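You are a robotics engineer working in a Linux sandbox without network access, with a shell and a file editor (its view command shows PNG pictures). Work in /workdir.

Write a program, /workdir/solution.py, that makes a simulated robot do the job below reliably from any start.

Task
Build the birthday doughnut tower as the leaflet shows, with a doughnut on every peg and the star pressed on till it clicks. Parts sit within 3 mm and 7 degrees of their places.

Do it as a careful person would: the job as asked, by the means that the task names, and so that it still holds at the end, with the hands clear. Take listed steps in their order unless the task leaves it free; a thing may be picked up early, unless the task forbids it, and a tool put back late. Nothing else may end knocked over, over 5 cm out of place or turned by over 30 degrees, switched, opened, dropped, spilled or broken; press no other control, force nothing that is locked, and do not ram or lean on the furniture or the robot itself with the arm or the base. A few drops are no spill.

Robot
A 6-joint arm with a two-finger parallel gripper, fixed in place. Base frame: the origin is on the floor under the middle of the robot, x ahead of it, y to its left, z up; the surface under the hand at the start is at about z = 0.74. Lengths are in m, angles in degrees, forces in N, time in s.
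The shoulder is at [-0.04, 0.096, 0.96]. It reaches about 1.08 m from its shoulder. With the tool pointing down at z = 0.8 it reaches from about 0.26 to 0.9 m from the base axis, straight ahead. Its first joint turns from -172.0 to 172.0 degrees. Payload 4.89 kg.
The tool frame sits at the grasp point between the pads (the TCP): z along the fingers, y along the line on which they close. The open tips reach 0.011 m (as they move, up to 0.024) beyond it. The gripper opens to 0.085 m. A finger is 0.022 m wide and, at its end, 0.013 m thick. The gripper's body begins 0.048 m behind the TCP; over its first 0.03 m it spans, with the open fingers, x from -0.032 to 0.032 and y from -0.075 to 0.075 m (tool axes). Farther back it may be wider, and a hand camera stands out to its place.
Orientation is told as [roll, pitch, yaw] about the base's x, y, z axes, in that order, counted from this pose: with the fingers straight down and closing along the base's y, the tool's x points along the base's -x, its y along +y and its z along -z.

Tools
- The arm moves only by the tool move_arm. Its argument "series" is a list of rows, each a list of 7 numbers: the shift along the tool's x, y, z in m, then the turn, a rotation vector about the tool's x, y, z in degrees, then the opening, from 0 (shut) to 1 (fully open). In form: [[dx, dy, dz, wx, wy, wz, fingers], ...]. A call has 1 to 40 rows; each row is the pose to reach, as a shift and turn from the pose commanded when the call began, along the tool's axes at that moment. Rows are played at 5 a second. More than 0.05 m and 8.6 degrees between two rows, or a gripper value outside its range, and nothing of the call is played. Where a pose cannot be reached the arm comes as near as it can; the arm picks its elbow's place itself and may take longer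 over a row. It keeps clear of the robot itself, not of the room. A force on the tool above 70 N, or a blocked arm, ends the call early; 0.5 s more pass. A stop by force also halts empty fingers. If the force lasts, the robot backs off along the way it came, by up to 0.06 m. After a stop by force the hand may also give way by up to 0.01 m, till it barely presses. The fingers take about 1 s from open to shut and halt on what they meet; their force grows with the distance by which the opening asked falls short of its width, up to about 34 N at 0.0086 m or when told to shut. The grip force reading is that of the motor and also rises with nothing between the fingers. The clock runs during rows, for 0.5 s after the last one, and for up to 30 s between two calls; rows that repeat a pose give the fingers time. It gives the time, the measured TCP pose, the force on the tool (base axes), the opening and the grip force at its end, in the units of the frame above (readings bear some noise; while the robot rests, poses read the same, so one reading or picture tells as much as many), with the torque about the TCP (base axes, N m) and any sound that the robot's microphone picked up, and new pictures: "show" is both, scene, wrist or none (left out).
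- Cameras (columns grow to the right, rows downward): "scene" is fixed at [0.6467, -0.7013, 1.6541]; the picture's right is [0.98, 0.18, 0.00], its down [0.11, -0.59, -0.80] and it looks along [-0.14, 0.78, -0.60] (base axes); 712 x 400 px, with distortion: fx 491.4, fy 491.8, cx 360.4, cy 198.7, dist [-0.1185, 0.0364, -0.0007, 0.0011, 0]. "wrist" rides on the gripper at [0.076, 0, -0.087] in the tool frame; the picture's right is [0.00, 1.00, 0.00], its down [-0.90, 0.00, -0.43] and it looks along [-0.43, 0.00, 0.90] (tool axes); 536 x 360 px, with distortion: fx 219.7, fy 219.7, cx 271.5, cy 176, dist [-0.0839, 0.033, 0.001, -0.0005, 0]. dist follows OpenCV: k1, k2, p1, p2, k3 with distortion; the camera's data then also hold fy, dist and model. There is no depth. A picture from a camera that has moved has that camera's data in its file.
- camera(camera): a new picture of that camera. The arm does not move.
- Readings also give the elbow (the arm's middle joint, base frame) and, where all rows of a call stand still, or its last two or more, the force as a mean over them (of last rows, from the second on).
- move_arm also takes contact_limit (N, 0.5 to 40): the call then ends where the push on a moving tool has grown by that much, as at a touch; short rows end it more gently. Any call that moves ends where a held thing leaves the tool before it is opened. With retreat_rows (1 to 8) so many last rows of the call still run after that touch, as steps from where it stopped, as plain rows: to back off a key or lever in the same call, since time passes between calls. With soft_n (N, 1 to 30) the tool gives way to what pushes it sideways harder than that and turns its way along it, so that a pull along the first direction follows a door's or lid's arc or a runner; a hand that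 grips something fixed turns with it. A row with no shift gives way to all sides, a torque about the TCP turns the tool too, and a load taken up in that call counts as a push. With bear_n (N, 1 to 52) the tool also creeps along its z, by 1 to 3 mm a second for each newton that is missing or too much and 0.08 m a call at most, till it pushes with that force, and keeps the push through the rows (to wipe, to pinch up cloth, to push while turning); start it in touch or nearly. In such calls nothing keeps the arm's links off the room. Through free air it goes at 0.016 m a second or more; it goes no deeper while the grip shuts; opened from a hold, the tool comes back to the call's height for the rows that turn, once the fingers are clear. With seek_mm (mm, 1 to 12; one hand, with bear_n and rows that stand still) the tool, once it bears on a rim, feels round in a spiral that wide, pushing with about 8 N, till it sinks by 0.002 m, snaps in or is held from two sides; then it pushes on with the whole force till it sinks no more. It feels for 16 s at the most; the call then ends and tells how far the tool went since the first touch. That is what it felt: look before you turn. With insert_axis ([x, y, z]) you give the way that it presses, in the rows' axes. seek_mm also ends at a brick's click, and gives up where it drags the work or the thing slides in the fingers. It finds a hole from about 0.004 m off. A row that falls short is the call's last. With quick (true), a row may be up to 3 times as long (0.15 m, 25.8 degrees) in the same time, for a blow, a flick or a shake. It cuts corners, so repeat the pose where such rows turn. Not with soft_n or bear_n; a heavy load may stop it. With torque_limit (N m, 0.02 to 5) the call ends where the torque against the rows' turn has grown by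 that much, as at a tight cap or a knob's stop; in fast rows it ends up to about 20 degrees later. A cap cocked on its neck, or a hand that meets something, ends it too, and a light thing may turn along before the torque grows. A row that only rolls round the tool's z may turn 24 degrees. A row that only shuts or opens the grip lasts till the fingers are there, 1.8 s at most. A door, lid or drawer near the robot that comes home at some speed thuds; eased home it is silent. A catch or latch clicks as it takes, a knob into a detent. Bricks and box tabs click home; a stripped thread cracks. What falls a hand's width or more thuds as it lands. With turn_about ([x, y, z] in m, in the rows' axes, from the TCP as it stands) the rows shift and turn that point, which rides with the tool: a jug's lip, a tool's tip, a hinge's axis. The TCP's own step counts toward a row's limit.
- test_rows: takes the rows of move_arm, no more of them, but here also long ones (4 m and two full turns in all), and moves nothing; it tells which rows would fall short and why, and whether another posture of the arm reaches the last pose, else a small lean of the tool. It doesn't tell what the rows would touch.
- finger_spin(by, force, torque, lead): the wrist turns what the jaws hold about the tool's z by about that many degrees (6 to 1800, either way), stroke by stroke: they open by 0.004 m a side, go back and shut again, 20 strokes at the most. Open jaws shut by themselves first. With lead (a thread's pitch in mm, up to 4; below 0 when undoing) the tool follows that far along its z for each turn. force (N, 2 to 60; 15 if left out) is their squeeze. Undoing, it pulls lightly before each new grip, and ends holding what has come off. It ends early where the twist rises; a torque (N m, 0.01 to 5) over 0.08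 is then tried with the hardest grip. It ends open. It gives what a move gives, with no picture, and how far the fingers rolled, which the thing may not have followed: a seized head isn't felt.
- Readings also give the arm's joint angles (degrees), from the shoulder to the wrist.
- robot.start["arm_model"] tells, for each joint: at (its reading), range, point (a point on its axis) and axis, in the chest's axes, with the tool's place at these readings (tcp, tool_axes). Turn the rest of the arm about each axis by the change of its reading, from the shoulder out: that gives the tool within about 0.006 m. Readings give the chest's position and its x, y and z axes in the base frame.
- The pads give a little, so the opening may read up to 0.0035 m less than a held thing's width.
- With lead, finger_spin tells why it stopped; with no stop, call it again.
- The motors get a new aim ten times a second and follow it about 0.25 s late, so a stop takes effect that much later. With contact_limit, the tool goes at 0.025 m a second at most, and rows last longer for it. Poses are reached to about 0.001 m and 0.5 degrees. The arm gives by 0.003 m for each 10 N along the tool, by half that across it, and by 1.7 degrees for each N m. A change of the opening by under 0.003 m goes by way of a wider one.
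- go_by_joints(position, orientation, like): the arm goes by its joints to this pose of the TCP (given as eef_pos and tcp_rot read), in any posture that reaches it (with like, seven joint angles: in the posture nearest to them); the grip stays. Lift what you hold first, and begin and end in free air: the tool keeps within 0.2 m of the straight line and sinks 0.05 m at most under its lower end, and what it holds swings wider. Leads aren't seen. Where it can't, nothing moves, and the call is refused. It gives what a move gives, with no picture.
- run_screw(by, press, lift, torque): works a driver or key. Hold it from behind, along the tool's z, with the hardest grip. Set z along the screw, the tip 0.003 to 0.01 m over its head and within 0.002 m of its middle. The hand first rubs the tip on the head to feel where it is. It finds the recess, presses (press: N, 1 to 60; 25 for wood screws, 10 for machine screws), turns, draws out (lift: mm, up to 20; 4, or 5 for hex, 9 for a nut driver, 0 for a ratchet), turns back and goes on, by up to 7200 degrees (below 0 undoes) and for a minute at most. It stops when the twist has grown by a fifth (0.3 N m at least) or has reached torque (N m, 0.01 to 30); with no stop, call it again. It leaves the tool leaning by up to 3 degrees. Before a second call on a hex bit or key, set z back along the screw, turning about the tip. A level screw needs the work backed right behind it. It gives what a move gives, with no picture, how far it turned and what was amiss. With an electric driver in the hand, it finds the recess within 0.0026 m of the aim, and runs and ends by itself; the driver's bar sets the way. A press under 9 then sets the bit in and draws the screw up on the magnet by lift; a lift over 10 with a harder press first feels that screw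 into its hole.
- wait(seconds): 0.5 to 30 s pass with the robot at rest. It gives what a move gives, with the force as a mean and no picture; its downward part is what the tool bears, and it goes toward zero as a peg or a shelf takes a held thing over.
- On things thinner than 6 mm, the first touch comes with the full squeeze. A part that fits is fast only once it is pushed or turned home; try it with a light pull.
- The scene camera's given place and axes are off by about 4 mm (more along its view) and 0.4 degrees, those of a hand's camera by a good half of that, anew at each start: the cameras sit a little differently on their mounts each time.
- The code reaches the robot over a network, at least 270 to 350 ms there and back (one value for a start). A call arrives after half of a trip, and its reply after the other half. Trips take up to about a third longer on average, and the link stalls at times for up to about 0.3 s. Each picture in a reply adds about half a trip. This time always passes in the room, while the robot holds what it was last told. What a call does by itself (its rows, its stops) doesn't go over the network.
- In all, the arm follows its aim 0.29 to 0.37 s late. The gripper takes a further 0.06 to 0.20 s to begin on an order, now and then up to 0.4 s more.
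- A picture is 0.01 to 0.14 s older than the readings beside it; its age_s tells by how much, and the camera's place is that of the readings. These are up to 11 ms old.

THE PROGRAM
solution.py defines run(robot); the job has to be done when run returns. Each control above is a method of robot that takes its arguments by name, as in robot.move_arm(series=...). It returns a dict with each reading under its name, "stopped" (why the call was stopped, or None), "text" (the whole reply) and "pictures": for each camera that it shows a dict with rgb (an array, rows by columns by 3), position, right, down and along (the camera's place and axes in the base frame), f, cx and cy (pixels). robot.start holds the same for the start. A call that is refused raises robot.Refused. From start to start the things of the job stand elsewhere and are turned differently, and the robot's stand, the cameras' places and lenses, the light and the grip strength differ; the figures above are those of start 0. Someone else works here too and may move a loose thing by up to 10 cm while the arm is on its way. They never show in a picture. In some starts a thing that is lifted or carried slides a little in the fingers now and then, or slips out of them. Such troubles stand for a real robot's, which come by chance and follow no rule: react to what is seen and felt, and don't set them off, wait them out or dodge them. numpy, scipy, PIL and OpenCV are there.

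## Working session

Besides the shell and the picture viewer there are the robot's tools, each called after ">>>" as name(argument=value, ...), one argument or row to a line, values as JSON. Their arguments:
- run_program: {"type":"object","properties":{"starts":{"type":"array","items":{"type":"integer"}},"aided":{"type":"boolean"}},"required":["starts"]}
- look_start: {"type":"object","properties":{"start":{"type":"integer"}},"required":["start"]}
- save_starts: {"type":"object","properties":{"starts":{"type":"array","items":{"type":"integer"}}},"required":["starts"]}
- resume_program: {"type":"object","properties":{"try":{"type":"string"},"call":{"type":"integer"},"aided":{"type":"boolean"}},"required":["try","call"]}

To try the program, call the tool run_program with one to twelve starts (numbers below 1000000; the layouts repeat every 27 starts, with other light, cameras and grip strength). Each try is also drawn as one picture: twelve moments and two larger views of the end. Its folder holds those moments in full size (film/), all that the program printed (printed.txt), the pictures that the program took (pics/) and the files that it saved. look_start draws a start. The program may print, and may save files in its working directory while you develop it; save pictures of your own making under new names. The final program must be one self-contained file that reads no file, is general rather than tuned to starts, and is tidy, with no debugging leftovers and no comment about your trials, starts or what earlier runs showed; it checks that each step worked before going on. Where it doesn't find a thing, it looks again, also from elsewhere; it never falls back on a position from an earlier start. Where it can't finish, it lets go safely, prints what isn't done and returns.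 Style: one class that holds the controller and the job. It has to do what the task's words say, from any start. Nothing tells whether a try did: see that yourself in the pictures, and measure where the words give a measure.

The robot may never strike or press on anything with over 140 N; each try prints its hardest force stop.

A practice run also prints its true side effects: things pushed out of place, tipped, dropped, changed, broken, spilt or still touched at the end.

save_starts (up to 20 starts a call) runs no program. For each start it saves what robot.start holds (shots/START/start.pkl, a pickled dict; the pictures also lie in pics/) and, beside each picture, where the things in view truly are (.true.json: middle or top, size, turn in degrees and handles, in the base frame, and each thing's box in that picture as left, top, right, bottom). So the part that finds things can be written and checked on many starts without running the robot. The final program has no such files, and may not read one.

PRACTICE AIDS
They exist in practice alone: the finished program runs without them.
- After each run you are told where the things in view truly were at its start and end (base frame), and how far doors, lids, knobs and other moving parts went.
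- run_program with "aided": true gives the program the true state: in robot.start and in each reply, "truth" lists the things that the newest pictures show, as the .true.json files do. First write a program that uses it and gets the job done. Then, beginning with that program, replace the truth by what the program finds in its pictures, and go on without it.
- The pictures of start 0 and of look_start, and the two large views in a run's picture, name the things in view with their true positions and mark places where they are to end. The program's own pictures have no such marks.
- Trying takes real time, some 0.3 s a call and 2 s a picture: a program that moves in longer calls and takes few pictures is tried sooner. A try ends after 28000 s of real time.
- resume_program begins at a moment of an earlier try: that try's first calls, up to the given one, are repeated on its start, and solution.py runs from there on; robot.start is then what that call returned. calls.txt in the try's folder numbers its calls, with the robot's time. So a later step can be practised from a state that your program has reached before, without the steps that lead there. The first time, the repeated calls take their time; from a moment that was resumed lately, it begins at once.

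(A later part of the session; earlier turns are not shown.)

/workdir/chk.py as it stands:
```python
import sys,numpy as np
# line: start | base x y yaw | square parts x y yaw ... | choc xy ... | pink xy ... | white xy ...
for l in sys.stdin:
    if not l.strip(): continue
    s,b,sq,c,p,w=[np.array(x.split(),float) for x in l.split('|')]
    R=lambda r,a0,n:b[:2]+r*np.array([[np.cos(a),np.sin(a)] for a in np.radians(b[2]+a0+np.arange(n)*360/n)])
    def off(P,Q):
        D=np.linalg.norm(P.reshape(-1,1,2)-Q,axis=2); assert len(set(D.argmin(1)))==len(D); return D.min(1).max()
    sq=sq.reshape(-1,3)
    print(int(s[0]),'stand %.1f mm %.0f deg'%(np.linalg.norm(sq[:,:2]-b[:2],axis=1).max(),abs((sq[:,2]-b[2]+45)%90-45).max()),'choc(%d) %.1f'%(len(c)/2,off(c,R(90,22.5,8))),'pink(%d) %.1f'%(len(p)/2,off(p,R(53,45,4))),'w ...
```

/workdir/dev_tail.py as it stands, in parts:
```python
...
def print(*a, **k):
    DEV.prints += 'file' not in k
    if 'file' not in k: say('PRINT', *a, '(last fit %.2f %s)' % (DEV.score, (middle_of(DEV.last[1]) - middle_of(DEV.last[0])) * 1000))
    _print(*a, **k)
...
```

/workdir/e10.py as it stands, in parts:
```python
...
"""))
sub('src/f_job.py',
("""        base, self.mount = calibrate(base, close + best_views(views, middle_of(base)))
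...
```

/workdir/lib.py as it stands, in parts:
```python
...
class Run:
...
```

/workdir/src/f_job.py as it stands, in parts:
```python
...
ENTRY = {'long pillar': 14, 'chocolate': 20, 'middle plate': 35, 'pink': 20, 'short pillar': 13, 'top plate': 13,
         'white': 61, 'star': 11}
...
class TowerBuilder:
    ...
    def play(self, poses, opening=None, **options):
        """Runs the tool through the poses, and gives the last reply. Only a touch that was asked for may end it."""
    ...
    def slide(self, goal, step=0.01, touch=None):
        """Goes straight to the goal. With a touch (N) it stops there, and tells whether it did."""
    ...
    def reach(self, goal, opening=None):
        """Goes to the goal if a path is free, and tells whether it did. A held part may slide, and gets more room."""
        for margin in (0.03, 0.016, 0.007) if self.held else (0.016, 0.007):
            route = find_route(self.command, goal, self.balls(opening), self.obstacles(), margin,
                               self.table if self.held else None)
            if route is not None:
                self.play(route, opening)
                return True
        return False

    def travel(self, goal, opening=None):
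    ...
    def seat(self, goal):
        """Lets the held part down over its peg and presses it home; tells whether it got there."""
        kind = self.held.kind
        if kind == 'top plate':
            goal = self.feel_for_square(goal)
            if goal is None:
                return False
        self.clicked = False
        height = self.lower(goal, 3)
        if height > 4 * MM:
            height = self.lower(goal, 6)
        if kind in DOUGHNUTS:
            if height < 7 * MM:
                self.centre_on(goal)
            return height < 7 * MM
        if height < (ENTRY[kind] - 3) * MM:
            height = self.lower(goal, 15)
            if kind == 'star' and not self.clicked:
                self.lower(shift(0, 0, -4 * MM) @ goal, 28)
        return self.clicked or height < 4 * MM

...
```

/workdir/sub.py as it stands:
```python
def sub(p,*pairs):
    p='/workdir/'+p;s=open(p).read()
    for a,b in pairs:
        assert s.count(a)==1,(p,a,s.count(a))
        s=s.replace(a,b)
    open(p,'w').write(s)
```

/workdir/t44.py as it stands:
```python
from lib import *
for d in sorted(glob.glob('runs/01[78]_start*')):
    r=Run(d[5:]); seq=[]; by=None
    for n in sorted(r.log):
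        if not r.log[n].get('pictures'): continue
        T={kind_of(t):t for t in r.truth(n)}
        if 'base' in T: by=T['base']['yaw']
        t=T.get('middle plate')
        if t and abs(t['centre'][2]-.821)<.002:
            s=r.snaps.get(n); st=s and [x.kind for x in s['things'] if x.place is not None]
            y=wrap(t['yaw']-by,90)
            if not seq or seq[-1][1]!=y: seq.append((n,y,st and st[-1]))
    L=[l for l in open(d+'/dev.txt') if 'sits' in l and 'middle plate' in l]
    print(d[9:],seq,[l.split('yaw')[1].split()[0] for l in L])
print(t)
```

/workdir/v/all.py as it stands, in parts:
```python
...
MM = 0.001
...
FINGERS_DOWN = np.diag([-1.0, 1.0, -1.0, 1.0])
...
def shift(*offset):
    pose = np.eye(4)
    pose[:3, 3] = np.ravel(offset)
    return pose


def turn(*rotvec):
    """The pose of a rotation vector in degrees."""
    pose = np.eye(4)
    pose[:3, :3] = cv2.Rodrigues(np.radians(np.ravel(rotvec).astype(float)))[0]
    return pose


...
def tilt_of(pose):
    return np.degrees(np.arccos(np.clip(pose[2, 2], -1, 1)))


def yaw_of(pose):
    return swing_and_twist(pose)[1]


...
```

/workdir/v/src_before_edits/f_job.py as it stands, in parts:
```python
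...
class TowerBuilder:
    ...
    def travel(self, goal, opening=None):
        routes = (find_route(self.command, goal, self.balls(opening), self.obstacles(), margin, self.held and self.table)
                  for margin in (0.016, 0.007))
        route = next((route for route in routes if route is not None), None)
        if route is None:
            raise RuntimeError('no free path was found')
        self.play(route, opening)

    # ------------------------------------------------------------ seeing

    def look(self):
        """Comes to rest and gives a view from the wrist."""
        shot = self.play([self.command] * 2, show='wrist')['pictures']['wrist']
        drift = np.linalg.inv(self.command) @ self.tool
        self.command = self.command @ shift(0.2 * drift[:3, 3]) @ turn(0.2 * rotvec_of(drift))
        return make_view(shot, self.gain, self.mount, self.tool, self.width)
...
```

```bash
cd /workdir; cat src/b_hand.py src/e_plan.py; python - <<'E'
from lib import *
r=Run('021_start2726')
for n in range(61,69):
    o=r.log[n]; print(n,o['t'],np.array(o['eef_pos'])*1000,o['tcp_rot'],o['width'],o['grip_force'],o['stopped'],len(o['args']['series']))
print(r.log[66]['text'])
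c=r.snaps[65]['command']; R=np.array(r.log[66]['args']['series'])
for i,x in enumerate(R): 
    P=c@shift(x[:3])@turn(x[3:6]); print(i+1,P[:3,3]*1000,round(yaw_of(P@FINGERS_DOWN),1),round(180-tilt_of(P),1))
E
```

```text
# ---------------------------------------------------------------- the hand (tool frame)

CAMERA_AT = np.array([76, 0, -87]) * MM
CAMERA_LEAN = 25.5
STAND_OFF = 0.085


def tip_depth(opening):
    """How far the finger tips reach beyond the TCP; the fingers swing on 57.5 mm links."""
    return -0.033 + np.sqrt(0.0575 ** 2 - (opening / 2 - 0.0057) ** 2)


@lru_cache(maxsize=None)
def finger_corners(opening_mm):
    """The corners of both fingers, their links and the palm, as convex solids."""
    half, tip = opening_mm / 2, tip_depth(opening_mm * MM) / MM
    finger = np.vstack([block((-11, 11), (half, half + 13), (tip,)), block((-11, 11), (half, half + 18), (tip - 40,))])
    links = np.vstack([block((-14, 14), (half - 1, half + 34), (tip - 39,)), block((-20, 20), (7, 75), (-85,)),
                       block((-20, 20), (half - 1, half + 34), (tip - 56,))])
    palm = block((-32, 32), (0, 40), (-61, -85))
    return [corners * [MM, side * MM, MM] for corners in (finger, links, palm) for side in (-1, 1)]


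@lru_cache(maxsize=None)
def hand_balls(opening_mm):
    """Balls (x, y, z, radius) that cover the hand, its camera and the last joint."""
    half, tip = opening_mm / 2, tip_depth(opening_mm * MM) / MM
    balls = [(x, side * (half + y), tip - z, 0) for side in (-1, 1) for z in (0, 6, 12, 20, 28, 36)
             for x in (-11, -5.5, 0, 5.5, 11) for y in (0, 6.5, 13 + z / 8) if z == 0 or abs(x) == 11 or y > 10]
    for side, share in product((-1, 1), (0, 0.33, 0.67, 1)):
        z = (tip - 48) * (1 - share) - 88 * share
        inner, outer = (half + 7) * (1 - share) + 14 * share, (half + 24) * (1 - share) + 62 * share
        balls += [(x, side * y, z, 10) for x in (-10, 0, 10) for y in (inner, (inner + outer) / 2, outer)]
    balls += [(x, y, -73, 12) for x in (-20, 0, 20) for y in (-24, -8, 8, 24)]
    balls += [(0, 0, z, 43) for z in range(-108, -290, -30)]
    balls += [(76, -12, -89, 27), (76, 12, -89, 27), (55, 0, -115, 27), (-42, 0, -120, 22)]
    return np.array(balls) * MM


def part_balls(thing):
    """Points that cover a carried part, in its own frame."""
    points = np.vstack([piece.points * [share, share, 1] for piece in thing.solids for share in (1, 0.7, 0.35)])
    points = points[np.unique(np.rint(points / 0.012), axis=0, return_index=True)[1]]
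    return np.c_[points, np.full(len(points), 2 * MM)]


def carried(poses, balls):
    return np.concatenate([apply(poses, balls[:, :3]), np.broadcast_to(balls[:, 3:], (len(poses), len(balls), 1))], -1)


def gap_between(thing, solids):
    return gaps(carried(thing.pose[None], part_balls(thing)), solids).min()


def glide(start, end, step=0.015, angle=5.0, rough_twist=0.0, bulge=np.zeros(3), straighten=0.0):
    """Tool poses from start (left out) to end. The way may bulge, and the tool may stand straighter halfway.

    Of the two ways round, the tool turns the one nearer to rough_twist.
    """
    (swing0, twist0), (swing1, twist1) = (swing_and_twist(pose @ FINGERS_DOWN) for pose in (start, end))
    lean0, lean1 = turn(0, 0, -twist0)[:3, :3] @ swing0, turn(0, 0, -twist1)[:3, :3] @ swing1
    twist, way = rough_twist + wrap(twist1 - twist0 - rough_twist), end[:3, 3] - start[:3, 3]
    turning = abs(twist) + np.linalg.norm(lean1 - lean0) + np.pi * straighten * max(map(np.linalg.norm, (lean0, lean1)))
    count = int(max((np.linalg.norm(way) + np.pi * np.linalg.norm(bulge)) / step, turning / angle)) + 1
    poses = []
    for share in np.arange(1, count + 1) / count:
        hump = np.sin(np.pi * share)
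        poses.append(shift(start[:3, 3] + way * share + bulge * hump) @ turn(0, 0, twist0 + twist * share)
                     @ turn((lean0 + (lean1 - lean0) * share) * (1 - straighten * hump)) @ FINGERS_DOWN)
    return np.array(poses)


# ---------------------------------------------------------------- grasps
# Where the pads may hold each part: (width, height on its axis, turn of the jaws about it, bite of the tips, cost).

HOLDS = {
    'long pillar': [(24, 38, 0, 14, 0), (24, 38, 0, 7, 0.4), (24, 38, 0, 1, 0.9), (12, 70, 0, 12, 0.6),
                    (24, 18, 0, 7, 0.8)],
    'short pillar': [(24, 19, 0, 10, 0), (24, 20, 0, 6, 0.4), (24, 18, 0, 1, 0.9), (12, 37, 0, 5, 1.2)],
    'middle plate': [(30, 15.5, spin, bite, cost) for spin in (0, 30, 60) for bite, cost in ((6, 0), (4, 0.6))],
    'top plate': [(10, 48, 0, 14, 0), (10, 40, 0, 7, 0.5), (10, 56, 0, 7, 0.7)],
    'star': [(6, 46, 0, 12, 0), (6, 46, 0, 6, 0.5),
             *[(17.6, height, spin, bite, cost) for spin in (90, 75, 105)
               for height, bite, cost in ((11, 4.5, 1), (10, 2.5, 1.3), (8, 0.5, 1.7))]],
    **dict.fromkeys(DOUGHNUTS, [(55, 11.5, 0, 7, 0), (55, 11.5, 0, 4.5, 0.5)]),
}
# Parts that can slide a long way (mm) between the pads and still be held.
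LONG_SLIDE = {'top plate': 33, 'star': 27}


@lru_cache(maxsize=None)
def grasps(kind):
    """The tool's poses in the part's frame, cheapest first. The tool leans about the line on which the jaws close."""
    found, corners = [], np.vstack([piece.points for piece in SOLIDS[kind]])
    for width, height, spin, bite, cost in HOLDS[kind]:
        fingers = [solid(points) for points in finger_corners(round(width + 3))]
        for lean, aside in product(np.arange(-180, 180, 7.5), (0, -5, 5)):
            pose = shift(0, 0, height * MM) @ aim(spin, lean) @ shift(aside * MM, 0, bite * MM - tip_depth(width * MM))
            free = gaps(carried(np.linalg.inv(pose)[None], np.pad(corners, ((0, 0), (0, 1)))), fingers).min() > 1 * MM
            if free and abs(lean) <= (180 if kind in DOUGHNUTS else 90) and (lean or not aside):
                found.append(Record(pose=pose, width=width * MM, cost=cost + abs(lean) / 30 + abs(aside) / 12))
    return sorted(found, key=lambda grasp: grasp.cost)


@lru_cache(maxsize=None)
def spins(kind):
    return np.array([turn(0, 0, angle) for angle in range(0, 360, SYMMETRY[kind])])


# ---------------------------------------------------------------- the arm and its paths

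SHOULDER = np.array([0.06, 0, 0.96])
UPPER_ARM, FOREARM, SIDE_STEP, WRIST_STEP, HAND_LENGTH = 0.425, 0.392, 0.134, 0.1, 0.242
LONGEST_SPAN = 0.808
CEILING = 1.14
# The ways to vary a path, plainest first: its rise, its bulge away from the robot, and the tool's straightening.
DETOURS = sorted(product(np.arange(0, 0.34, 0.02), (0, 0.07, -0.07, 0.14, -0.14, -0.21), (0, 0.9)),
                 key=lambda way: way[0] + abs(way[1]) / 2.5 + way[2] / 15)
DRIFTS = [np.zeros(3), *[heading(angle) * slope for slope in (0.15, 0.4) for angle in range(0, 360, 45)]]


def posture(poses):
    """For each tool pose: the angle of the arm's last joint, balls that cover the arm, and its slack.

    The slack falls from 1 to 0 as the arm nears one of its limits, or its elbow the pole behind it.
    """
    across, along = poses[:, :3, 0], poses[:, :3, 2]
    wrist = poses[:, :3, 3] - HAND_LENGTH * along - SHOULDER
    radius = np.hypot(wrist[:, 0], wrist[:, 1])
    bearing = np.arctan2(wrist[:, 1], wrist[:, 0]) - np.arcsin(np.minimum(SIDE_STEP / radius, 1))
    side = np.c_[-np.sin(bearing), np.cos(bearing), 0 * bearing]
    spread = np.linalg.norm(np.cross(along, side), axis=1) + 1e-9
    step = np.cross(along, side) / spread[:, None]
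    end = wrist - WRIST_STEP * step - SIDE_STEP * side
    span = np.linalg.norm(end, axis=1, keepdims=True)
    share = (UPPER_ARM ** 2 - FOREARM ** 2 + span ** 2) / (2 * span)
    elbow = (end * share + np.cross(end, side) * np.sqrt(np.maximum(UPPER_ARM ** 2 - share ** 2, 0))) / span
    roll = np.degrees(np.arctan2((np.cross(across, step) * along).sum(1), -(across * step).sum(1)))
    centres = SHOULDER + np.stack([wrist, end + SIDE_STEP * side, end + SIDE_STEP * side / 2,
                                   *[end + (elbow - end) * k / 5 for k in range(6)],
                                   *[elbow * k / 5 + SIDE_STEP * side for k in (3, 4, 5)]], 1)
    bend = np.degrees(np.arctan2((np.cross(end - elbow, step) * side).sum(1), ((end - elbow) * step).sum(1)))
    off_pole = np.cross(elbow, side)[:, 2] + 0.105 - 0.17 * np.maximum(bearing - 1.3, 0)
    slack = np.min([(LONGEST_SPAN - span[:, 0]) / 0.04, (span[:, 0] - 0.24) / 0.05, (radius - 0.29) / 0.05,
                    off_pole / 0.03, (166 - abs(roll)) / 25, (150 - abs(wrap(bend + 13))) / 25,
                    (spread - 0.45) / 0.2], 0).clip(max=1)
    return Record(roll=roll, slack=slack, balls=np.concatenate([centres, np.full((*centres.shape[:2], 1), 0.07)], -1))


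def bearing_of(point):
    return np.degrees(np.arctan2(point[1] - SHOULDER[1], point[0] - SHOULDER[0]))


def raised(pose, rise):
    """The pose lifted, and moved in or out as far as the arm's limits ask."""
    aside = np.array(sorted(range(-120, 121, 5), key=abs)) * MM
    poses = np.repeat(pose[None], len(aside), 0)
    poses[:, :3, 3] += aside[:, None] * heading(bearing_of(pose[:3, 3])) + UP * np.clip(CEILING - pose[2, 3], 0, rise)
    return poses[np.argmax(posture(poses).slack > 0)]


def backed_off(tools, distance, slant=0.0):
    """Tool poses moved as nearly upwards as they can go between the open jaws, or slanting back along the fingers."""
    way = (UP - tools[..., 2:3, 1] * tools[..., :3, 1]) * (1 - slant) - tools[..., :3, 2] * slant
    tools = tools.copy()
    tools[..., :3, 3] += distance * way / np.linalg.norm(way, axis=-1, keepdims=True)
    return tools


def clearance(poses, balls, solids):
    """At each pose, the least gap that the arm and the balls on its tool keep from the solids and the table's rims."""
    body = np.concatenate([carried(poses, balls), posture(poses).balls], 1)
    return np.minimum(gaps(body, solids).min(1), (body[..., 2] - body[..., 3]).min(1) - TABLE_Z - 0.012)


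def drift_from(pose, balls, solids, margin):
    """The least shift per rise by which the tool, going up from a pose, gains the margin from what stands beside it."""
    rises = np.array([0.04, 0.08, 0.12, 0.16])
    poses = np.array([raised(shift(drift * rise) @ pose, rise) for drift in DRIFTS for rise in rises])
    spare = clearance(poses, balls, solids).reshape(len(DRIFTS), -1) - margin * rises / 0.15
    return DRIFTS[spare.min(1).clip(max=0).argmax()]


def find_route(start, goal, balls, solids, margin, table=None):
    """The lowest free way up, across and down, as tool poses, or None. Given a table, it keeps off its front edge."""
    ends = np.array([start, goal])
    tight, least_slack = min(clearance(ends, balls, solids).min(), 4 * MM) - 2 * MM, min(posture(ends).slack.min(), 0)
    outward = heading(bearing_of(ends[:, :3, 3].mean(0)))
    twist = wrap(bearing_of(goal[:3, 3]) - bearing_of(start[:3, 3])) - np.diff(posture(ends).roll)[0]
    drifts = [drift_from(end, balls, solids, margin) for end in ends]
    for rise, bulge, straighten in DETOURS:
        over_start, over_goal = (raised(shift(drift * rise) @ end, rise) for end, drift in zip(ends, drifts))
        legs = [glide(start, over_start), glide(over_start, over_goal, 0.03, 6.5, twist, bulge * outward, straighten),
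                glide(over_goal, goal)]
        route = np.concatenate([legs[0], [over_start], legs[1], [over_goal], legs[2]])
        arm, inside = posture(route), np.ones(1) if table is None else (np.linalg.inv(table) @ route)[:, 0, 3]
        if (arm.slack.min() > least_slack - 0.03 and abs(np.diff(arm.roll)).max() < 45
                and inside.min() > min(inside[0], inside[-1], 0.1) - 0.02):
            gap = clearance(route, balls, solids)
            if gap.min() > tight and gap[len(legs[0]):-len(legs[2])].min() > margin:
                return route
    return None


def find_vantages(point, distance, count, balls, solids):
    """Free tool poses whose camera looks at the point from well apart directions, in the order of the wrist's turn."""
    sight = turn(0, -CAMERA_LEAN, 0)[:3, 2]
    choices = np.array(list(product((1, 1.25, 1.55, 1.9), (-15, 0, 15, 30, 45), range(0, 360, 20))))
    poses = np.array([shift(point) @ aim(yaw, tilt) @ shift(-CAMERA_AT - far * distance * sight)
                      for far, tilt, yaw in choices])
    arm, sights = posture(poses), poses[:, :3, :3] @ sight
    lines = point - sights[:, None] * np.arange(0.04, distance, 0.02)[:, None]
    hidden = gaps(np.concatenate([lines, np.full((*lines.shape[:2], 1), 0.01)], -1), solids).min(1) < 0
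    cost = 2 * choices[:, 0] + abs(choices[:, 1] - 5) / 45 + abs(arm.roll) / 250 + 1.5 * hidden
    cost[(arm.slack < 0.2) | (clearance(poses, balls, solids) < 0.025)] = np.inf
    chosen = []
    while len(chosen) < count and np.isfinite(cost.min()):
        chosen.append(cost.argmin())
        cost = cost + 3 * ramp(-np.linalg.norm(sights - sights[chosen[-1]], axis=1), -0.8, 0)
    return poses[sorted(chosen, key=lambda index: arm.roll[index])]


def crowding(gap, enough):
    """The cost of coming closer than enough."""
    return np.where(gap > 1 * MM, 4 * ramp(-gap, -enough, 0) ** 2, np.inf)


def rate_holds(tools, part, width, manners, solids, ground, limit):
    """For each tool pose that holds the part: the cost of coming and going there, and the number of the best manner.

    A manner is the opening beyond the part's width, the slant of the way, and its cost; ground gives the height
    of the low things. Costs above the limit may be given as endless.
    """
    arm, shut = posture(tools), hand_balls(round(width / MM))
    floor = np.clip(corners_of(part)[:, 2].min(), TABLE_Z, TABLE_Z + 0.012)
    lowest = (tools[:, 2, :3] @ shut[:, :3].T - shut[:, 3]).min(1) + tools[:, 2, 3]
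    plain = crowding(lowest - floor, 4.5 * MM) + 2 * (1 + tools[:, 2, 2]) + abs(arm.roll) / 400
    plain[(arm.slack <= 0) | (tools[:, 2, 2] > 0.05) | (abs(tools[:, 2, 1]) > 0.75)] = np.inf
    if (plain < limit).any():
        plain[plain < limit] += crowding(gaps(carried(tools[plain < limit], shut), solids, 0.01), 4 * MM).max(1)
    costs, own = np.full((len(manners), len(tools)), np.inf), solids_of([part])
    enough = np.array([2.5] * len(own) + [5 if piece.paint == 'plate' else 10 for piece in solids] + [1]) * MM
    for row, (extra, slant, cost) in enumerate(manners):
        usable = plain + cost + 1.5 * (1 - arm.slack) ** 2 < np.minimum(costs.min(0), limit)
        if usable.any() and width + extra <= FULL_OPENING:
            stops = ((0, 0), (0.015, 0), (0.04, slant), (STAND_OFF, slant))
            way = np.concatenate([backed_off(tools[usable], *stop) for stop in stops])
            hand, arms = carried(way, hand_balls(round((width + extra) / MM))), posture(way)
            gap = gaps(np.concatenate([hand, arms.balls], 1), own + solids, 0.01).reshape(4, usable.sum(), -1).min(0)
            slack, low = arms.slack.reshape(4, -1).min(0), hand[:usable.sum()]
            smooth = np.ptp(arms.roll.reshape(4, -1), axis=0) < 45
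            strain = np.where((slack > 0) & smooth, 1.5 * (1 - slack) ** 2, np.inf)
            overlap = ramp((ground(low[..., :3]) - low[..., 2] + low[..., 3]).max(1), -3 * MM, 2 * MM)
            costs[row, usable] = plain[usable] + cost + strain + crowding(gap, enough).max(1) + 1.5 * overlap
    return costs.min(0), costs.argmin(0)
61 237.8 [643.9  47.2 857.1] [-0.1, -0.2, -34.0] 0.0401 0.0 None 4
62 241.4 [644.2  47.2 796.7] [-0.1, -0.2, -34.0] 0.0401 0.1 None 13
63 243.1 [644.3  47.2 796.8] [0.2, 0.1, -34.4] 0.0242 42.8 None 1
64 245.1 [644.3  47.2 821.7] [0.2, 0.1, -34.4] 0.0242 43.1 None 5
65 246.5 [644.4  47.2 821.6] [0.2, 0.1, -34.4] 0.0242 42.3 None 2
66 253.8 [583.  364.9 867.2] [0.0, -0.5, 42.9] 0.0001 33.1 stopped in row 28: the force on the tool passed its limit at 86 N (the readings are from after the stop); the commanded pose is now the measured one 28
67 260.3 [623.6 295.4 898.9] [0.0, -15.0, 120.2] 0.085 0.0 None 19
68 261.6 [623.6 295.4 898.9] [0.0, -15.0, 120.1] 0.085 0.2 None 2
t: 253.8
eef_pos: [0.583, 0.3649, 0.8672]
tcp_rot: [0.0, -0.5, 42.9]
wrist_force: [-1.0, -0.9, 6.0]
ft_torque: [-0.02, 0.05, 0.01]
width: 0.0001
grip_force: 33.1
joint angles: [22.7, 28.3, 0.0, 96.9, 125.6, 89.9, -20.2]
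elbow: [0.2416, 0.0841, 1.3331]
joints allow a turn about the tool's z of: [190.0, -150.0]
chest position: [-0.0001, 0.0002, 0.9599]
chest axes: [[1.0, 0.0, 0.0002], [0.0, 1.0, 0.0001], [-0.0002, -0.0001, 1.0]]
heard: thud
stops so far: 1, the hardest at 86 N
stopped in row 28: the force on the tool passed its limit at 86 N (the readings are from after the stop); the commanded pose is now the measured one
1 [643.92  47.36 836.57] -34.3 0.0
2 [643.92  47.36 850.86] -34.3 0.0
3 [643.92  47.36 865.14] -34.3 0.0
4 [643.92  47.36 879.43] -34.3 0.0
5 [643.92  47.36 893.72] -34.3 0.0
6 [643.92  47.36 908.  ] -34.3 0.0
7 [643.92  47.36 922.29] -34.3 0.0
8 [643.92  47.36 922.29] -34.3 0.0
9 [638.51  73.59 922.7 ] -27.9 0.1
10 [633.09  99.81 923.1 ] -21.4 0.1
11 [627.68 126.04 923.51] -15.0 0.1
12 [622.26 152.27 923.92] -8.6 0.1
13 [616.85 178.49 924.33] -2.1 0.1
14 [611.43 204.72 924.73] 4.3 0.1
15 [606.02 230.94 925.14] 10.8 0.2
16 [600.6  257.17 925.55] 17.2 0.2
17 [595.19 283.39 925.96] 23.6 0.2
18 [589.77 309.62 926.36] 30.1 0.2
19 [584.36 335.85 926.77] 36.5 0.2
20 [578.94 362.07 927.18] 42.9 0.3
21 [578.94 362.07 927.18] 42.9 0.3
22 [578.94 362.07 912.89] 42.9 0.3
23 [578.94 362.07 898.61] 42.9 0.3
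24 [578.94 362.07 884.32] 42.9 0.3
25 [578.94 362.07 870.04] 42.9 0.3
26 [578.94 362.07 855.75] 42.9 0.3
27 [578.94 362.07 841.47] 42.9 0.3
28 [578.94 362.07 827.18] 42.9 0.3
```

View /workdir/runs/021_start2726/film.png

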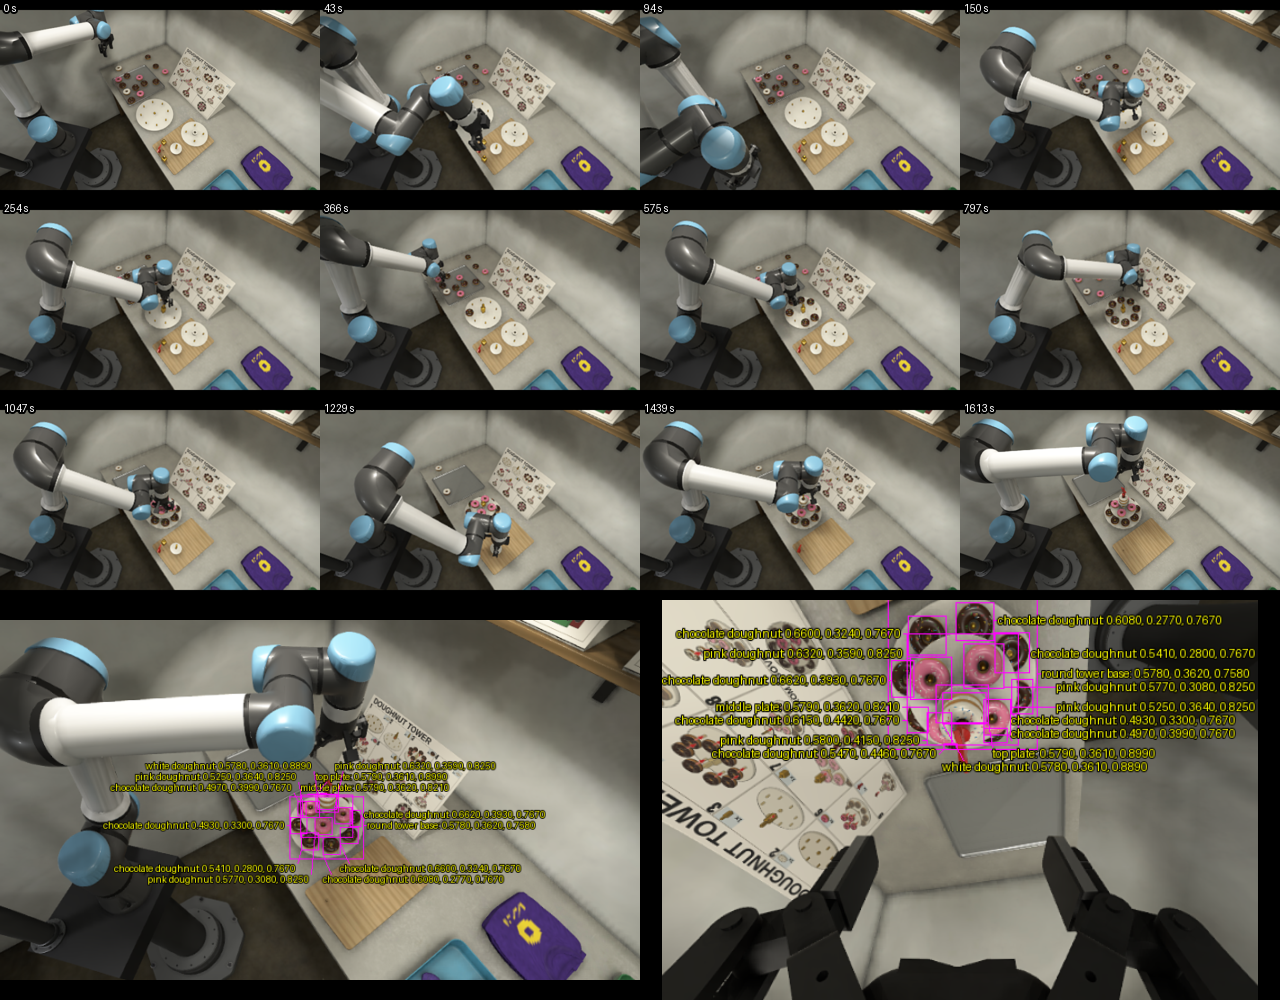

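```bash
cd /workdir; python chk.py <<'E'
2706|393 405 -43|393 406 -44 393 407 137 393 407 48|307 436 311 368 422 491 430 325 476 375 361 323 354 487 475 443|339 405 445 409 390 459 394 354|
2710|433 379 -46|434 379 -46 433 378 46 434 378 47|515 343 350 413 466 295 400 462 397 295 349 345 469 461 517 412|435 432 381 380 432 325 486 378|
2712|536 350 -46|536 349 43 536 349 -43 536 349 48|572 430 618 313 568 265 502 432 452 317 453 385 619 382 500 266|537 402 484 350 589 347 535 296|
2716|500 315 -46|501 315 -137 501 315 -48 501 315 -139|536 397 418 351 584 349 416 282 464 232 467 399 533 231 582 279|553 314 447 317 502 368 499 262|
2723|438 453 -45|439 452 -45 438 452 45 437 452 -46|403 369 355 417 473 369 472 535 354 486 522 486 521 417 404 535|439 399 491 452 387 452 439 505|
2726|578 362 -47|579 362 -47 579 361 46|615 442 660 324 497 399 541 280 493 330 662 393 608 277 547 446|632 359 525 364 580 415 577 308|578 361
2702|580 382 -45|581 381 -47 580 380 -135|662 347 614 464 545 464 615 298 497 347 497 417 545 298 663 416|632 381 527 383 578 329 581 434|580 381
2704|446 349 -50|446 349 40 446 349 -50 445 349 130|525 308 487 429 473 264 360 321 404 269 532 376 366 392 419 435|498 344 394 355 451 402 441 297|
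2709|544 342 -134|544 341 -44 544 341 -133|511 257 462 304 625 378 580 258 461 373 628 307 576 425 508 423|598 341 492 340 543 394 545 288|544 340
2714|454 411 -46|454 411 43 454 410 -136 454 410 136|536 375 372 446 487 326 420 494 371 378 418 327 490 492 537 443|401 411 453 358 457 464 508 409|
2718|362 446 -48|362 447 -139 362 447 133 362 447 44|277 417 400 528 323 366 331 531 392 361 281 485 447 477 443 408|309 451 366 500 415 444 359 393|
2721|474 488 -45|474 488 -46 473 488 -44 473 488 -43|438 571 390 453 507 571 508 404 558 451 557 521 438 405 390 523|420 488 527 488 472 435 474 542|
E
sed -i "s#runs/01\[78\]_start\*#runs/021_start*#" t44.py; python t44.py | cut -c1-220; grep -c "sits False" runs/021*/dev.txt; grep -h "sits False" runs/021*/dev.txt | cut -c1-150
```

```text
2706 stand 2.0 mm 1 deg choc(8) 3.0 pink(4) 2.4 
2710 stand 1.4 mm 3 deg choc(8) 1.9 pink(4) 1.1 
2712 stand 1.0 mm 4 deg choc(8) 2.5 pink(4) 2.1 
2716 stand 1.0 mm 3 deg choc(8) 1.0 pink(4) 1.1 
2723 stand 1.4 mm 1 deg choc(8) 1.7 pink(4) 2.2 
2726 stand 1.4 mm 3 deg choc(8) 1.9 pink(4) 1.5 white 1.0
2702 stand 2.0 mm 2 deg choc(8) 1.3 pink(4) 2.0 white 1.0
2704 stand 1.0 mm 0 deg choc(8) 1.5 pink(4) 1.6 
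2709 stand 1.0 mm 1 deg choc(8) 2.2 pink(4) 2.2 white 2.0
2714 stand 1.0 mm 2 deg choc(8) 1.5 pink(4) 2.1 
2718 stand 1.0 mm 2 deg choc(8) 1.3 pink(4) 2.2 
2721 stand 1.0 mm 2 deg choc(8) 2.7 pink(4) 2.0 
start2702 [(263, 0.0, 'middle plate'), (288, -1.0, 'pink'), (480, -2.0, 'top plate')] ['-0.1', '-0.2']
start2704 [(276, 0.0, 'middle plate')] ['-0.3', '-0.4']
start2706 [(373, 0.0, 'middle plate'), (418, -1.0, 'pink'), (485, 0.0, 'short pillar'), (525, -1.0, 'top plate')] ['-0.1', '-0.1']
start2709 [(255, 0.0, 'middle plate')] ['-0.1', '-0.2']
start2710 [(273, 0.0, 'middle plate'), (294, 1.0, 'pink'), (309, 0.0, 'pink')] ['0.1', '-0.1']
start2712 [(290, 0.0, 'middle plate'), (344, -1.0, 'pink')] ['-0.0', '-0.1']
start2714 [(270, 0.0, 'middle plate'), (350, -1.0, 'pink')] ['-0.1', '-0.2']
start2716 [(243, 0.0, 'middle plate'), (400, -1.0, 'top plate')] ['-0.2', '-0.2']
start2718 [(243, 0.0, 'middle plate'), (388, -1.0, 'top plate')] ['-0.2', '-0.2']
start2721 [(264, 0.0, 'middle plate'), (289, -1.0, 'pink'), (307, 0.0, 'pink'), (324, -1.0, 'pink'), (346, 0.0, 'pink'), (375, -1.0, 'short pillar')] ['0.1', '0.0']
start2723 [(245, 0.0, 'middle plate'), (298, -1.0, 'pink'), (343, 0.0, 'pink'), (423, -1.0, 'top plate'), (503, 0.0, 'star')] ['0.2', '0.1']
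start2726 [(288, 0.0, 'middle plate'), (348, -1.0, 'pink'), (364, 0.0, 'pink')] ['0.2', '0.0']
{'name': 'middle plate', 'centre': [0.579, 0.362, 0.821], 'size': [0.166, 0.166, 0.026], 'yaw': -47.0, 'tilt': 0, 'foot_top_z': [0.808, 0.834]}
runs/021_start2702/dev.txt:4
runs/021_start2704/dev.txt:0
runs/021_start2706/dev.txt:8
runs/021_start2709/dev.txt:0
runs/021_start2710/dev.txt:0
runs/021_start2712/dev.txt:2
runs/021_start2714/dev.txt:4
runs/021_start2716/dev.txt:0
runs/021_start2718/dev.txt:0
runs/021_start2721/dev.txt:1
runs/021_start2723/dev.txt:4
runs/021_start2726/dev.txt:4
353  1016   96   sits False pink 0 [-1.3  1.9  0.9] tilt 0 yaw -17.9 score 0.93 ERR [-0.6 -1.   1.5] tilt 0/0
353  1016   96   sits False pink 2 [-0.5  1.7  0.9] tilt 0 yaw -18.9 score 0.89 ERR [ 0.  -0.7  1.5] tilt 0/0
359  1034   97   sits False pink 0 [-1.1  2.   1. ] tilt 0 yaw -22.2 score 0.88 ERR [-0.8 -0.9  1.5] tilt 0/0
374  1070   98   sits False pink 2 [-0.4  1.7  0.9] tilt 0 yaw -22.1 score 0.87 ERR [-1.  -0.6  1.5] tilt 0/0
280   834   90   sits False chocolate 4 [2.2 0.8 0.7] tilt 0 yaw -16.9 score 0.77 ERR [-0.2  1.6  2.1] tilt 0/0
280   834   90   sits False chocolate 1 [1.6 1.  0.8] tilt 0 yaw -9.9 score 0.77 ERR [-0.   1.   2.1] tilt 0/0
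280   834   90   sits False chocolate 3 [2.1 1.4 0.7] tilt 0 yaw -21.4 score 0.75 ERR [-1.   1.4  2.1] tilt 0/0
280   834   91   sits False chocolate 2 [ 1.8 -0.3  0.8] tilt 0 yaw 38.8 score 0.77 ERR [-0.5  1.5  2.2] tilt 0/0
286   854   92   sits False chocolate 1 [1.4 1.  1.4] tilt 0 yaw -9.9 score 0.78 ERR [0.2 0.8 2.8] tilt 0/0
302   893   93   sits False chocolate 3 [1.8 1.4 1.2] tilt 0 yaw -21.2 score 0.78 ERR [-0.9  1.2  2.5] tilt 0/0
317   929   93   sits False chocolate 4 [1.9 1.2 1.3] tilt 0 yaw -19.8 score 0.76 ERR [-0.2  1.1  2.7] tilt 0/0
339   985   96   sits False chocolate 2 [ 1.7 -0.5  1. ] tilt 0 yaw 42.1 score 0.76 ERR [-0.3  1.6  2.4] tilt 0/0
240   727   86   sits False chocolate 4 [-1.5 -0.8  0.4] tilt 0 yaw -22.4 score 0.75 ERR [-0.1 -0.7  0.6] tilt 0/0
246   747   88   sits False chocolate 4 [-1.4 -1.1  0.4] tilt 0 yaw -21.2 score 0.79 ERR [ 0.  -0.4  0.7] tilt 0/0
221   635   85   sits False chocolate 1 [-0.1  2.   0.5] tilt 0 yaw -9.2 score 0.78 ERR [-0.3 -0.2  0.8] tilt 0/0
227   656   87   sits False chocolate 1 [0.1 2.  0.9] tilt 0 yaw -10.3 score 0.77 ERR [-0.5 -0.1  1.2] tilt 0/0
356  1002  100   sits False pink 0 [ 1.3 -1.5  1. ] tilt 0 yaw -8.1 score 0.89 ERR [0.1 0.  1.3] tilt 0/0
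362  1020  101   sits False pink 0 [ 1.5 -1.3  0.8] tilt 0 yaw -10.5 score 0.88 ERR [-0.1 -0.   1.1] tilt 0/0
216   622   76   sits False chocolate 4 [0.8 1.4 0.7] tilt 0 yaw -8.1 score 0.74 ERR [-1.8 -0.4  0.7] tilt 0/0
322   923   85   sits False pink 1 [-0.8  1.5  1.1] tilt 0 yaw -11.4 score 0.88 ERR [ 0.2 -0.9  2. ] tilt 0/0
322   923   85   sits False pink 3 [0.3 1.9 1.1] tilt 0 yaw 38.6 score 0.88 
328   942   86   sits False pink 1 [-0.7  1.6  1.4] tilt 0 yaw -11.4 score 0.85 ERR [ 0.1 -0.9  2.3] tilt 0/0
343   977   87   sits False pink 3 [0.1 2.  1.4] tilt 0 yaw 40.7 score 0.85 ERR [ 0.1 -0.6  2.3] tilt 0/0
242   738   92   sits False chocolate 6 [-1.5  0.8  0.7] tilt 0 yaw -21.3 score 0.76 ERR [ 1.3 -0.1  0.8] tilt 0/0
254   776   95   sits False chocolate 6 [-1.7  0.9  0.7] tilt 0 yaw -15.9 score 0.76 ERR [ 1.4 -0.3  0.8] tilt 0/0
370  1080  106   sits False pink 0 [-0.7  1.7  1. ] tilt 0 yaw -21.2 score 0.92 ERR [ 1.2 -1.   1.1] tilt 0/0
376  1099  107   sits False pink 0 [-0.7  1.6  1.1] tilt 0 yaw -19.2 score 0.87 ERR [ 1.2 -1.   1.2] tilt 0/0
```

```bash
cd /workdir; python - <<'E'
from sub import sub
sub('src/e_plan.py',
('''    """The lowest free way up, across and down, as tool poses, or None. Given a table, it keeps off its front edge."""
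''','''    """The lowest free way as tool poses (up and across, down), or None. Given a table, it keeps off its front edge."""
'''),
("""                return route
""","""                return np.split(route, [-len(legs[2])])
"""))
sub('src/f_job.py',
('''        """Goes to the goal if a path is free, and tells whether it did. A held part may slide, and gets more room."""
''','''        """Goes to the goal if a path is free, and tells whether it did.

        A held part may slide or fall, so it gets more room, and the way down with it ends at a touch.
        """
'''),
("""            if route is not None:
                self.play(route, opening)
                return True
        return False
""","""            if route is None:
                continue
            if self.held:
                self.play(route[0])
                if self.slide(goal, 0.015, touch=8):
                    raise RuntimeError(f'the {self.held.kind} met something on the way down')
            else:
                self.play(np.concatenate(route), opening)
            return True
        return False
"""),
("""        if height < (ENTRY[kind] - 3) * MM:
""","""        # A square joint may need a push at its lead-in; the star is pressed only once it is over its post.
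        if height < (ENTRY[kind] + (-3 if kind == 'star' else 1)) * MM:
"""))
E
grep -n "find_route" src/*.py t*.py | head; grep -h -A2 "lower 6 N" runs/0{15,17,18,21}_*/dev.txt | grep "lower 6" | awk '{print $7}' | sort -n | tr '\n' ' '; grep -h -B4 -A2 "lower 6 N" runs/0{15,17,18,21}_*/dev.txt | grep -A3 -B3 "lower 6 N: [1-9][0-9]" | cut -c1-140 | head -70
```

```text
src/e_plan.py:77:def find_route(start, goal, balls, solids, margin, table=None):
src/f_job.py:112:            route = find_route(self.command, goal, self.balls(opening), self.obstacles(), margin,
t13.py:11:                rt=find_route(a,h,b.balls(),b.obstacles(t));b.held=None
t37.py:10:for v in V: print([find_route(s,v,b.balls(FULL_OPENING),b.obstacles(),.007) is not None for s in P])
t40.py:6:        t=time.time(); r=find_route(b.command,goal,B,O,m); print(f,m,None if r is None else (len(r),r[:,2,3].max(),clearance(r,B,O).min()),drift_from(goal,B,O,m),time.time()-t)
t40.py:15:        t0=time.time(); q=find_route(s,v,B,O,m); print(m,None if q is None else (len(q),q[:,2,3].max(),clearance(q,B,O).min()),drift_from(s,B,O,m),time.time()-t0)
-1.5 -0.2 0.1 0.2 0.4 0.4 0.5 0.5 0.6 0.8 0.8 0.9 1.5 5.2 8.8 9.1 10.3 10.4 10.4 10.5 10.5 10.7 10.9 10.9 11.1 11.1 11.3 11.3 11.3 11.4 11.4 11.6 12.4 13.3  46   169   39   LOCATE score 0.58 [-0.2  0. ] [0. 0.] ERR [ 0.1 -0.5  2.2] tilt 0/0 yaw 15.5
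 48   178   39   grip w 23.8 d [ 0.  -0.   0.3] [-0.  -0.1  0. ] score 0.41 ERR [-0.5 -0.6 -2.8] tilt 0/0 yaw -0.2
 50   182   39   lower 3 N: 11.3 [0.3 0.3] [-0.4, -0.3, 0.9]
 51   183   39   lower 6 N: 11.4 [0.4 0.2] [-0.2, 0.6, 0.8]
 58   206   40   LOCATE score 0.58 [-0.3  0.1] [0. 0.] ERR [ 0.1 -0.5  2.2] tilt 0/0 yaw 15.5
 60   216   40   grip w 23.8 d [ 0.  -0.  -0.2] [-0. -0.  0.] score 0.31 ERR [-0.6 -0.3 -3.3] tilt 0/0 yaw -0.4
 60   216   40   tower False score 0.39 [ 0.  -0.2]
 66   237   40   LOCATE score 0.58 [-0.3 -0. ] [0. 0.] ERR [ 0.1 -0.5  2.2] tilt 0/0 yaw 15.5
 68   246   40   grip w 23.8 d [0.  0.  0.1] [-0. -0.  0.] score 0.39 ERR [-0.5 -0.1 -2.8] tilt 0/0 yaw -0.4
 70   250   40   lower 3 N: 12.4 [ 0.9 -0.9] [0.0, 1.4, 1.3]
 71   251   40   lower 6 N: 11.3 [0.4 0.3] [0.1, -0.2, 2.4]
 78   275   41   LOCATE score 0.58 [-0.2 -0.1] [0. 0.] ERR [ 0.1 -0.5  2.2] tilt 0/0 yaw 15.5
 78   275   41 PRINT Setback: the long pillar would not go into its place. (last fit 0.58 [-0.2 -0.1  0. ])
--
--
108   369   42   LOCATE score 0.57 [-0.2 -0.1] [0. 0.] ERR [ 0.1 -0.5  2.2] tilt 0/0 yaw 15.5
110   378   43   grip w 24.0 d [ 0.  -0.   0.3] [-0.1 -0.1  0. ] score 0.32 ERR [-0.2  0.3 -2.1] tilt 0/0 yaw 0.4
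112   381   43   lower 3 N: 11.5 [0.6 0.5] [-1.2, -0.1, -0.5]
113   383   43   lower 6 N: 10.4 [ 0.9 -0.1] [0.0, -1.1, 0.8]
114   384   43   lower 15 N: 10.8 [0.4 0.1] [1.9, -1.7, 1.4]
121   408   43   LOCATE score 0.57 [-0.3 -0.1] [0. 0.] ERR [ 0.1 -0.5  2.2] tilt 0/0 yaw 15.5
--
--
129   438   43   LOCATE score 0.57 [-0.1 -0.1] [0. 0.] ERR [ 0.1 -0.5  2.2] tilt 0/0 yaw 15.5
131   448   44   grip w 24.0 d [0.  0.  0.1] [-0. -0.  0.] score 0.30 ERR [-0.9 -0.4 -1.1] tilt 0/1 yaw -0.3
133   451   44   lower 3 N: 12.3 [-0.  -0.7] [-0.5, 0.5, 0.0]
134   453   44   lower 6 N: 10.5 [ 0.7 -0. ] [1.9, 1.2, 0.7]
135   454   44   lower 15 N: 10.3 [0.8 0.1] [2.8, 0.4, 1.4]
142   478   44   LOCATE score 0.58 [-0.4 -0.1] [0. 0.] ERR [ 0.1 -0.5  2.2] tilt 0/0 yaw 15.5
--
--
172   570   46   LOCATE score 0.57 [-0.2 -0.2] [0. 0.] ERR [ 0.1 -0.5  2.2] tilt 0/0 yaw 15.5
174   579   46   grip w 23.9 d [ 0.   0.  -0.1] [-0.1 -0.   0. ] score 0.39 ERR [-0.2 -0.1 -2.8] tilt 0/0 yaw -0.4
176   583   46   lower 3 N: 11.4 [0.  0.5] [-1.6, -0.6, 0.9]
177   584   46   lower 6 N: 11.4 [-0.1  0.5] [-2.5, 1.1, 0.8]
184   608   47   LOCATE score 0.58 [-0.3 -0. ] [0. 0.] ERR [ 0.1 -0.5  2.2] tilt 0/0 yaw 15.5
186   617   47   grip w 23.9 d [ 0.  -0.   0.1] [-0.  -0.1 -0. ] score 0.42 ERR [-0.2  0.5 -2.8] tilt 0/0 yaw -0.2
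186   617   47   tower False score 0.39 [-0.1 -0.1]
192   638   47   LOCATE score 0.58 [-0.3  0. ] [0. 0.] ERR [ 0.1 -0.5  2.2] tilt 0/0 yaw 15.5
194   648   47   grip w 23.9 d [ 0.  -0.  -0.1] [-0.  -0.1  0. ] score 0.32 ERR [-0.2  0.2 -2. ] tilt 0/0 yaw -0.3
196   651   47   lower 3 N: 11.2 [0.  0.4] [0.2, -0.5, 0.5]
197   653   47   lower 6 N: 11.1 [0.  0.5] [-1.0, 0.1, 2.9]
204   676   48   LOCATE score 0.58 [-0.2 -0. ] [0. 0.] ERR [ 0.1 -0.5  2.2] tilt 0/0 yaw 15.5
204   676   48 PRINT Setback: the long pillar would not go into its place. (last fit 0.58 [-0.2 -0.   0. ])
--
--
235   774   49   LOCATE score 0.58 [-0.3 -0.1] [0. 0.] ERR [ 0.1 -0.5  2.2] tilt 0/0 yaw 15.5
237   784   49   grip w 24.0 d [ 0.   0.  -0.1] [-0.1 -0.1  0. ] score 0.36 ERR [-0.4  0.2 -1.4] tilt 0/0 yaw 0.5
239   787   49   lower 3 N: 10.7 [0.8 0.2] [0.9, 1.2, 1.0]
240   788   49   lower 6 N: 10.7 [0.7 0.2] [1.1, 0.2, 1.0]
241   790   49   lower 15 N: 10.9 [0.5 0.1] [1.9, 0.6, 1.2]
248   813   50   LOCATE score 0.56 [-0.2 -0.2] [0. 0.] ERR [ 0.1 -0.5  2.2] tilt 0/0 yaw 15.5
--
--
256   844   50   LOCATE score 0.58 [-0.2 -0. ] [0. 0.] ERR [ 0.1 -0.5  2.2] tilt 0/0 yaw 15.5
258   853   50   grip w 24.0 d [ 0.   0.  -0.4] [-0.1 -0.   0. ] score 0.40 ERR [-0.5 -0.5 -2. ] tilt 0/1 yaw -0.1
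260   857   50   lower 3 N: 11.4 [ 0.  -0.2] [1.1, 0.3, 1.1]
261   858   50   lower 6 N: 10.5 [ 0.8 -0.1] [0.8, -0.6, 1.3]
262   860   50   lower 15 N: 10.5 [ 0.9 -0.1] [-0.7, 0.5, 1.9]
269   883   51   LOCATE score 0.58 [-0.4  0.1] [0. 0.] ERR [ 0.1 -0.5  2.2] tilt 0/0 yaw 15.5
--
--
293   956   52   grip w 12.0 d [0.  0.  0.1] [-0. -0. -0.] score 0.40 ERR [-0.3  0.1 -2.3] tilt 0/0 yaw -0.6
293   956   52   tower True score 0.49 [-0. -0.]
295   959   52   lower 3 N: 11.4 [0.7 0.3] [-1.4, -0.8, 0.6]
296   961   52   lower 6 N: 11.3 [0.8 0.3] [-0.2, -0.5, 0.6]
303   984   53   LOCATE score 0.58 [-0.4 -0.1] [0. 0.] ERR [ 0.1 -0.5  2.2] tilt 0/0 yaw 15.5
305   993   53   grip w 12.0 d [ 0.  -0.   0.3] [-0.  0. -0.] score 0.36 ERR [-1.1  0.3 -1.4] tilt 0/0 yaw -0.4
305   993   53   tower True score 0.49 [-0.1 -0.3]
307   997   53   lower 3 N: 10.9 [0.6 0.3] [0.9, 0.3, -0.8]
```

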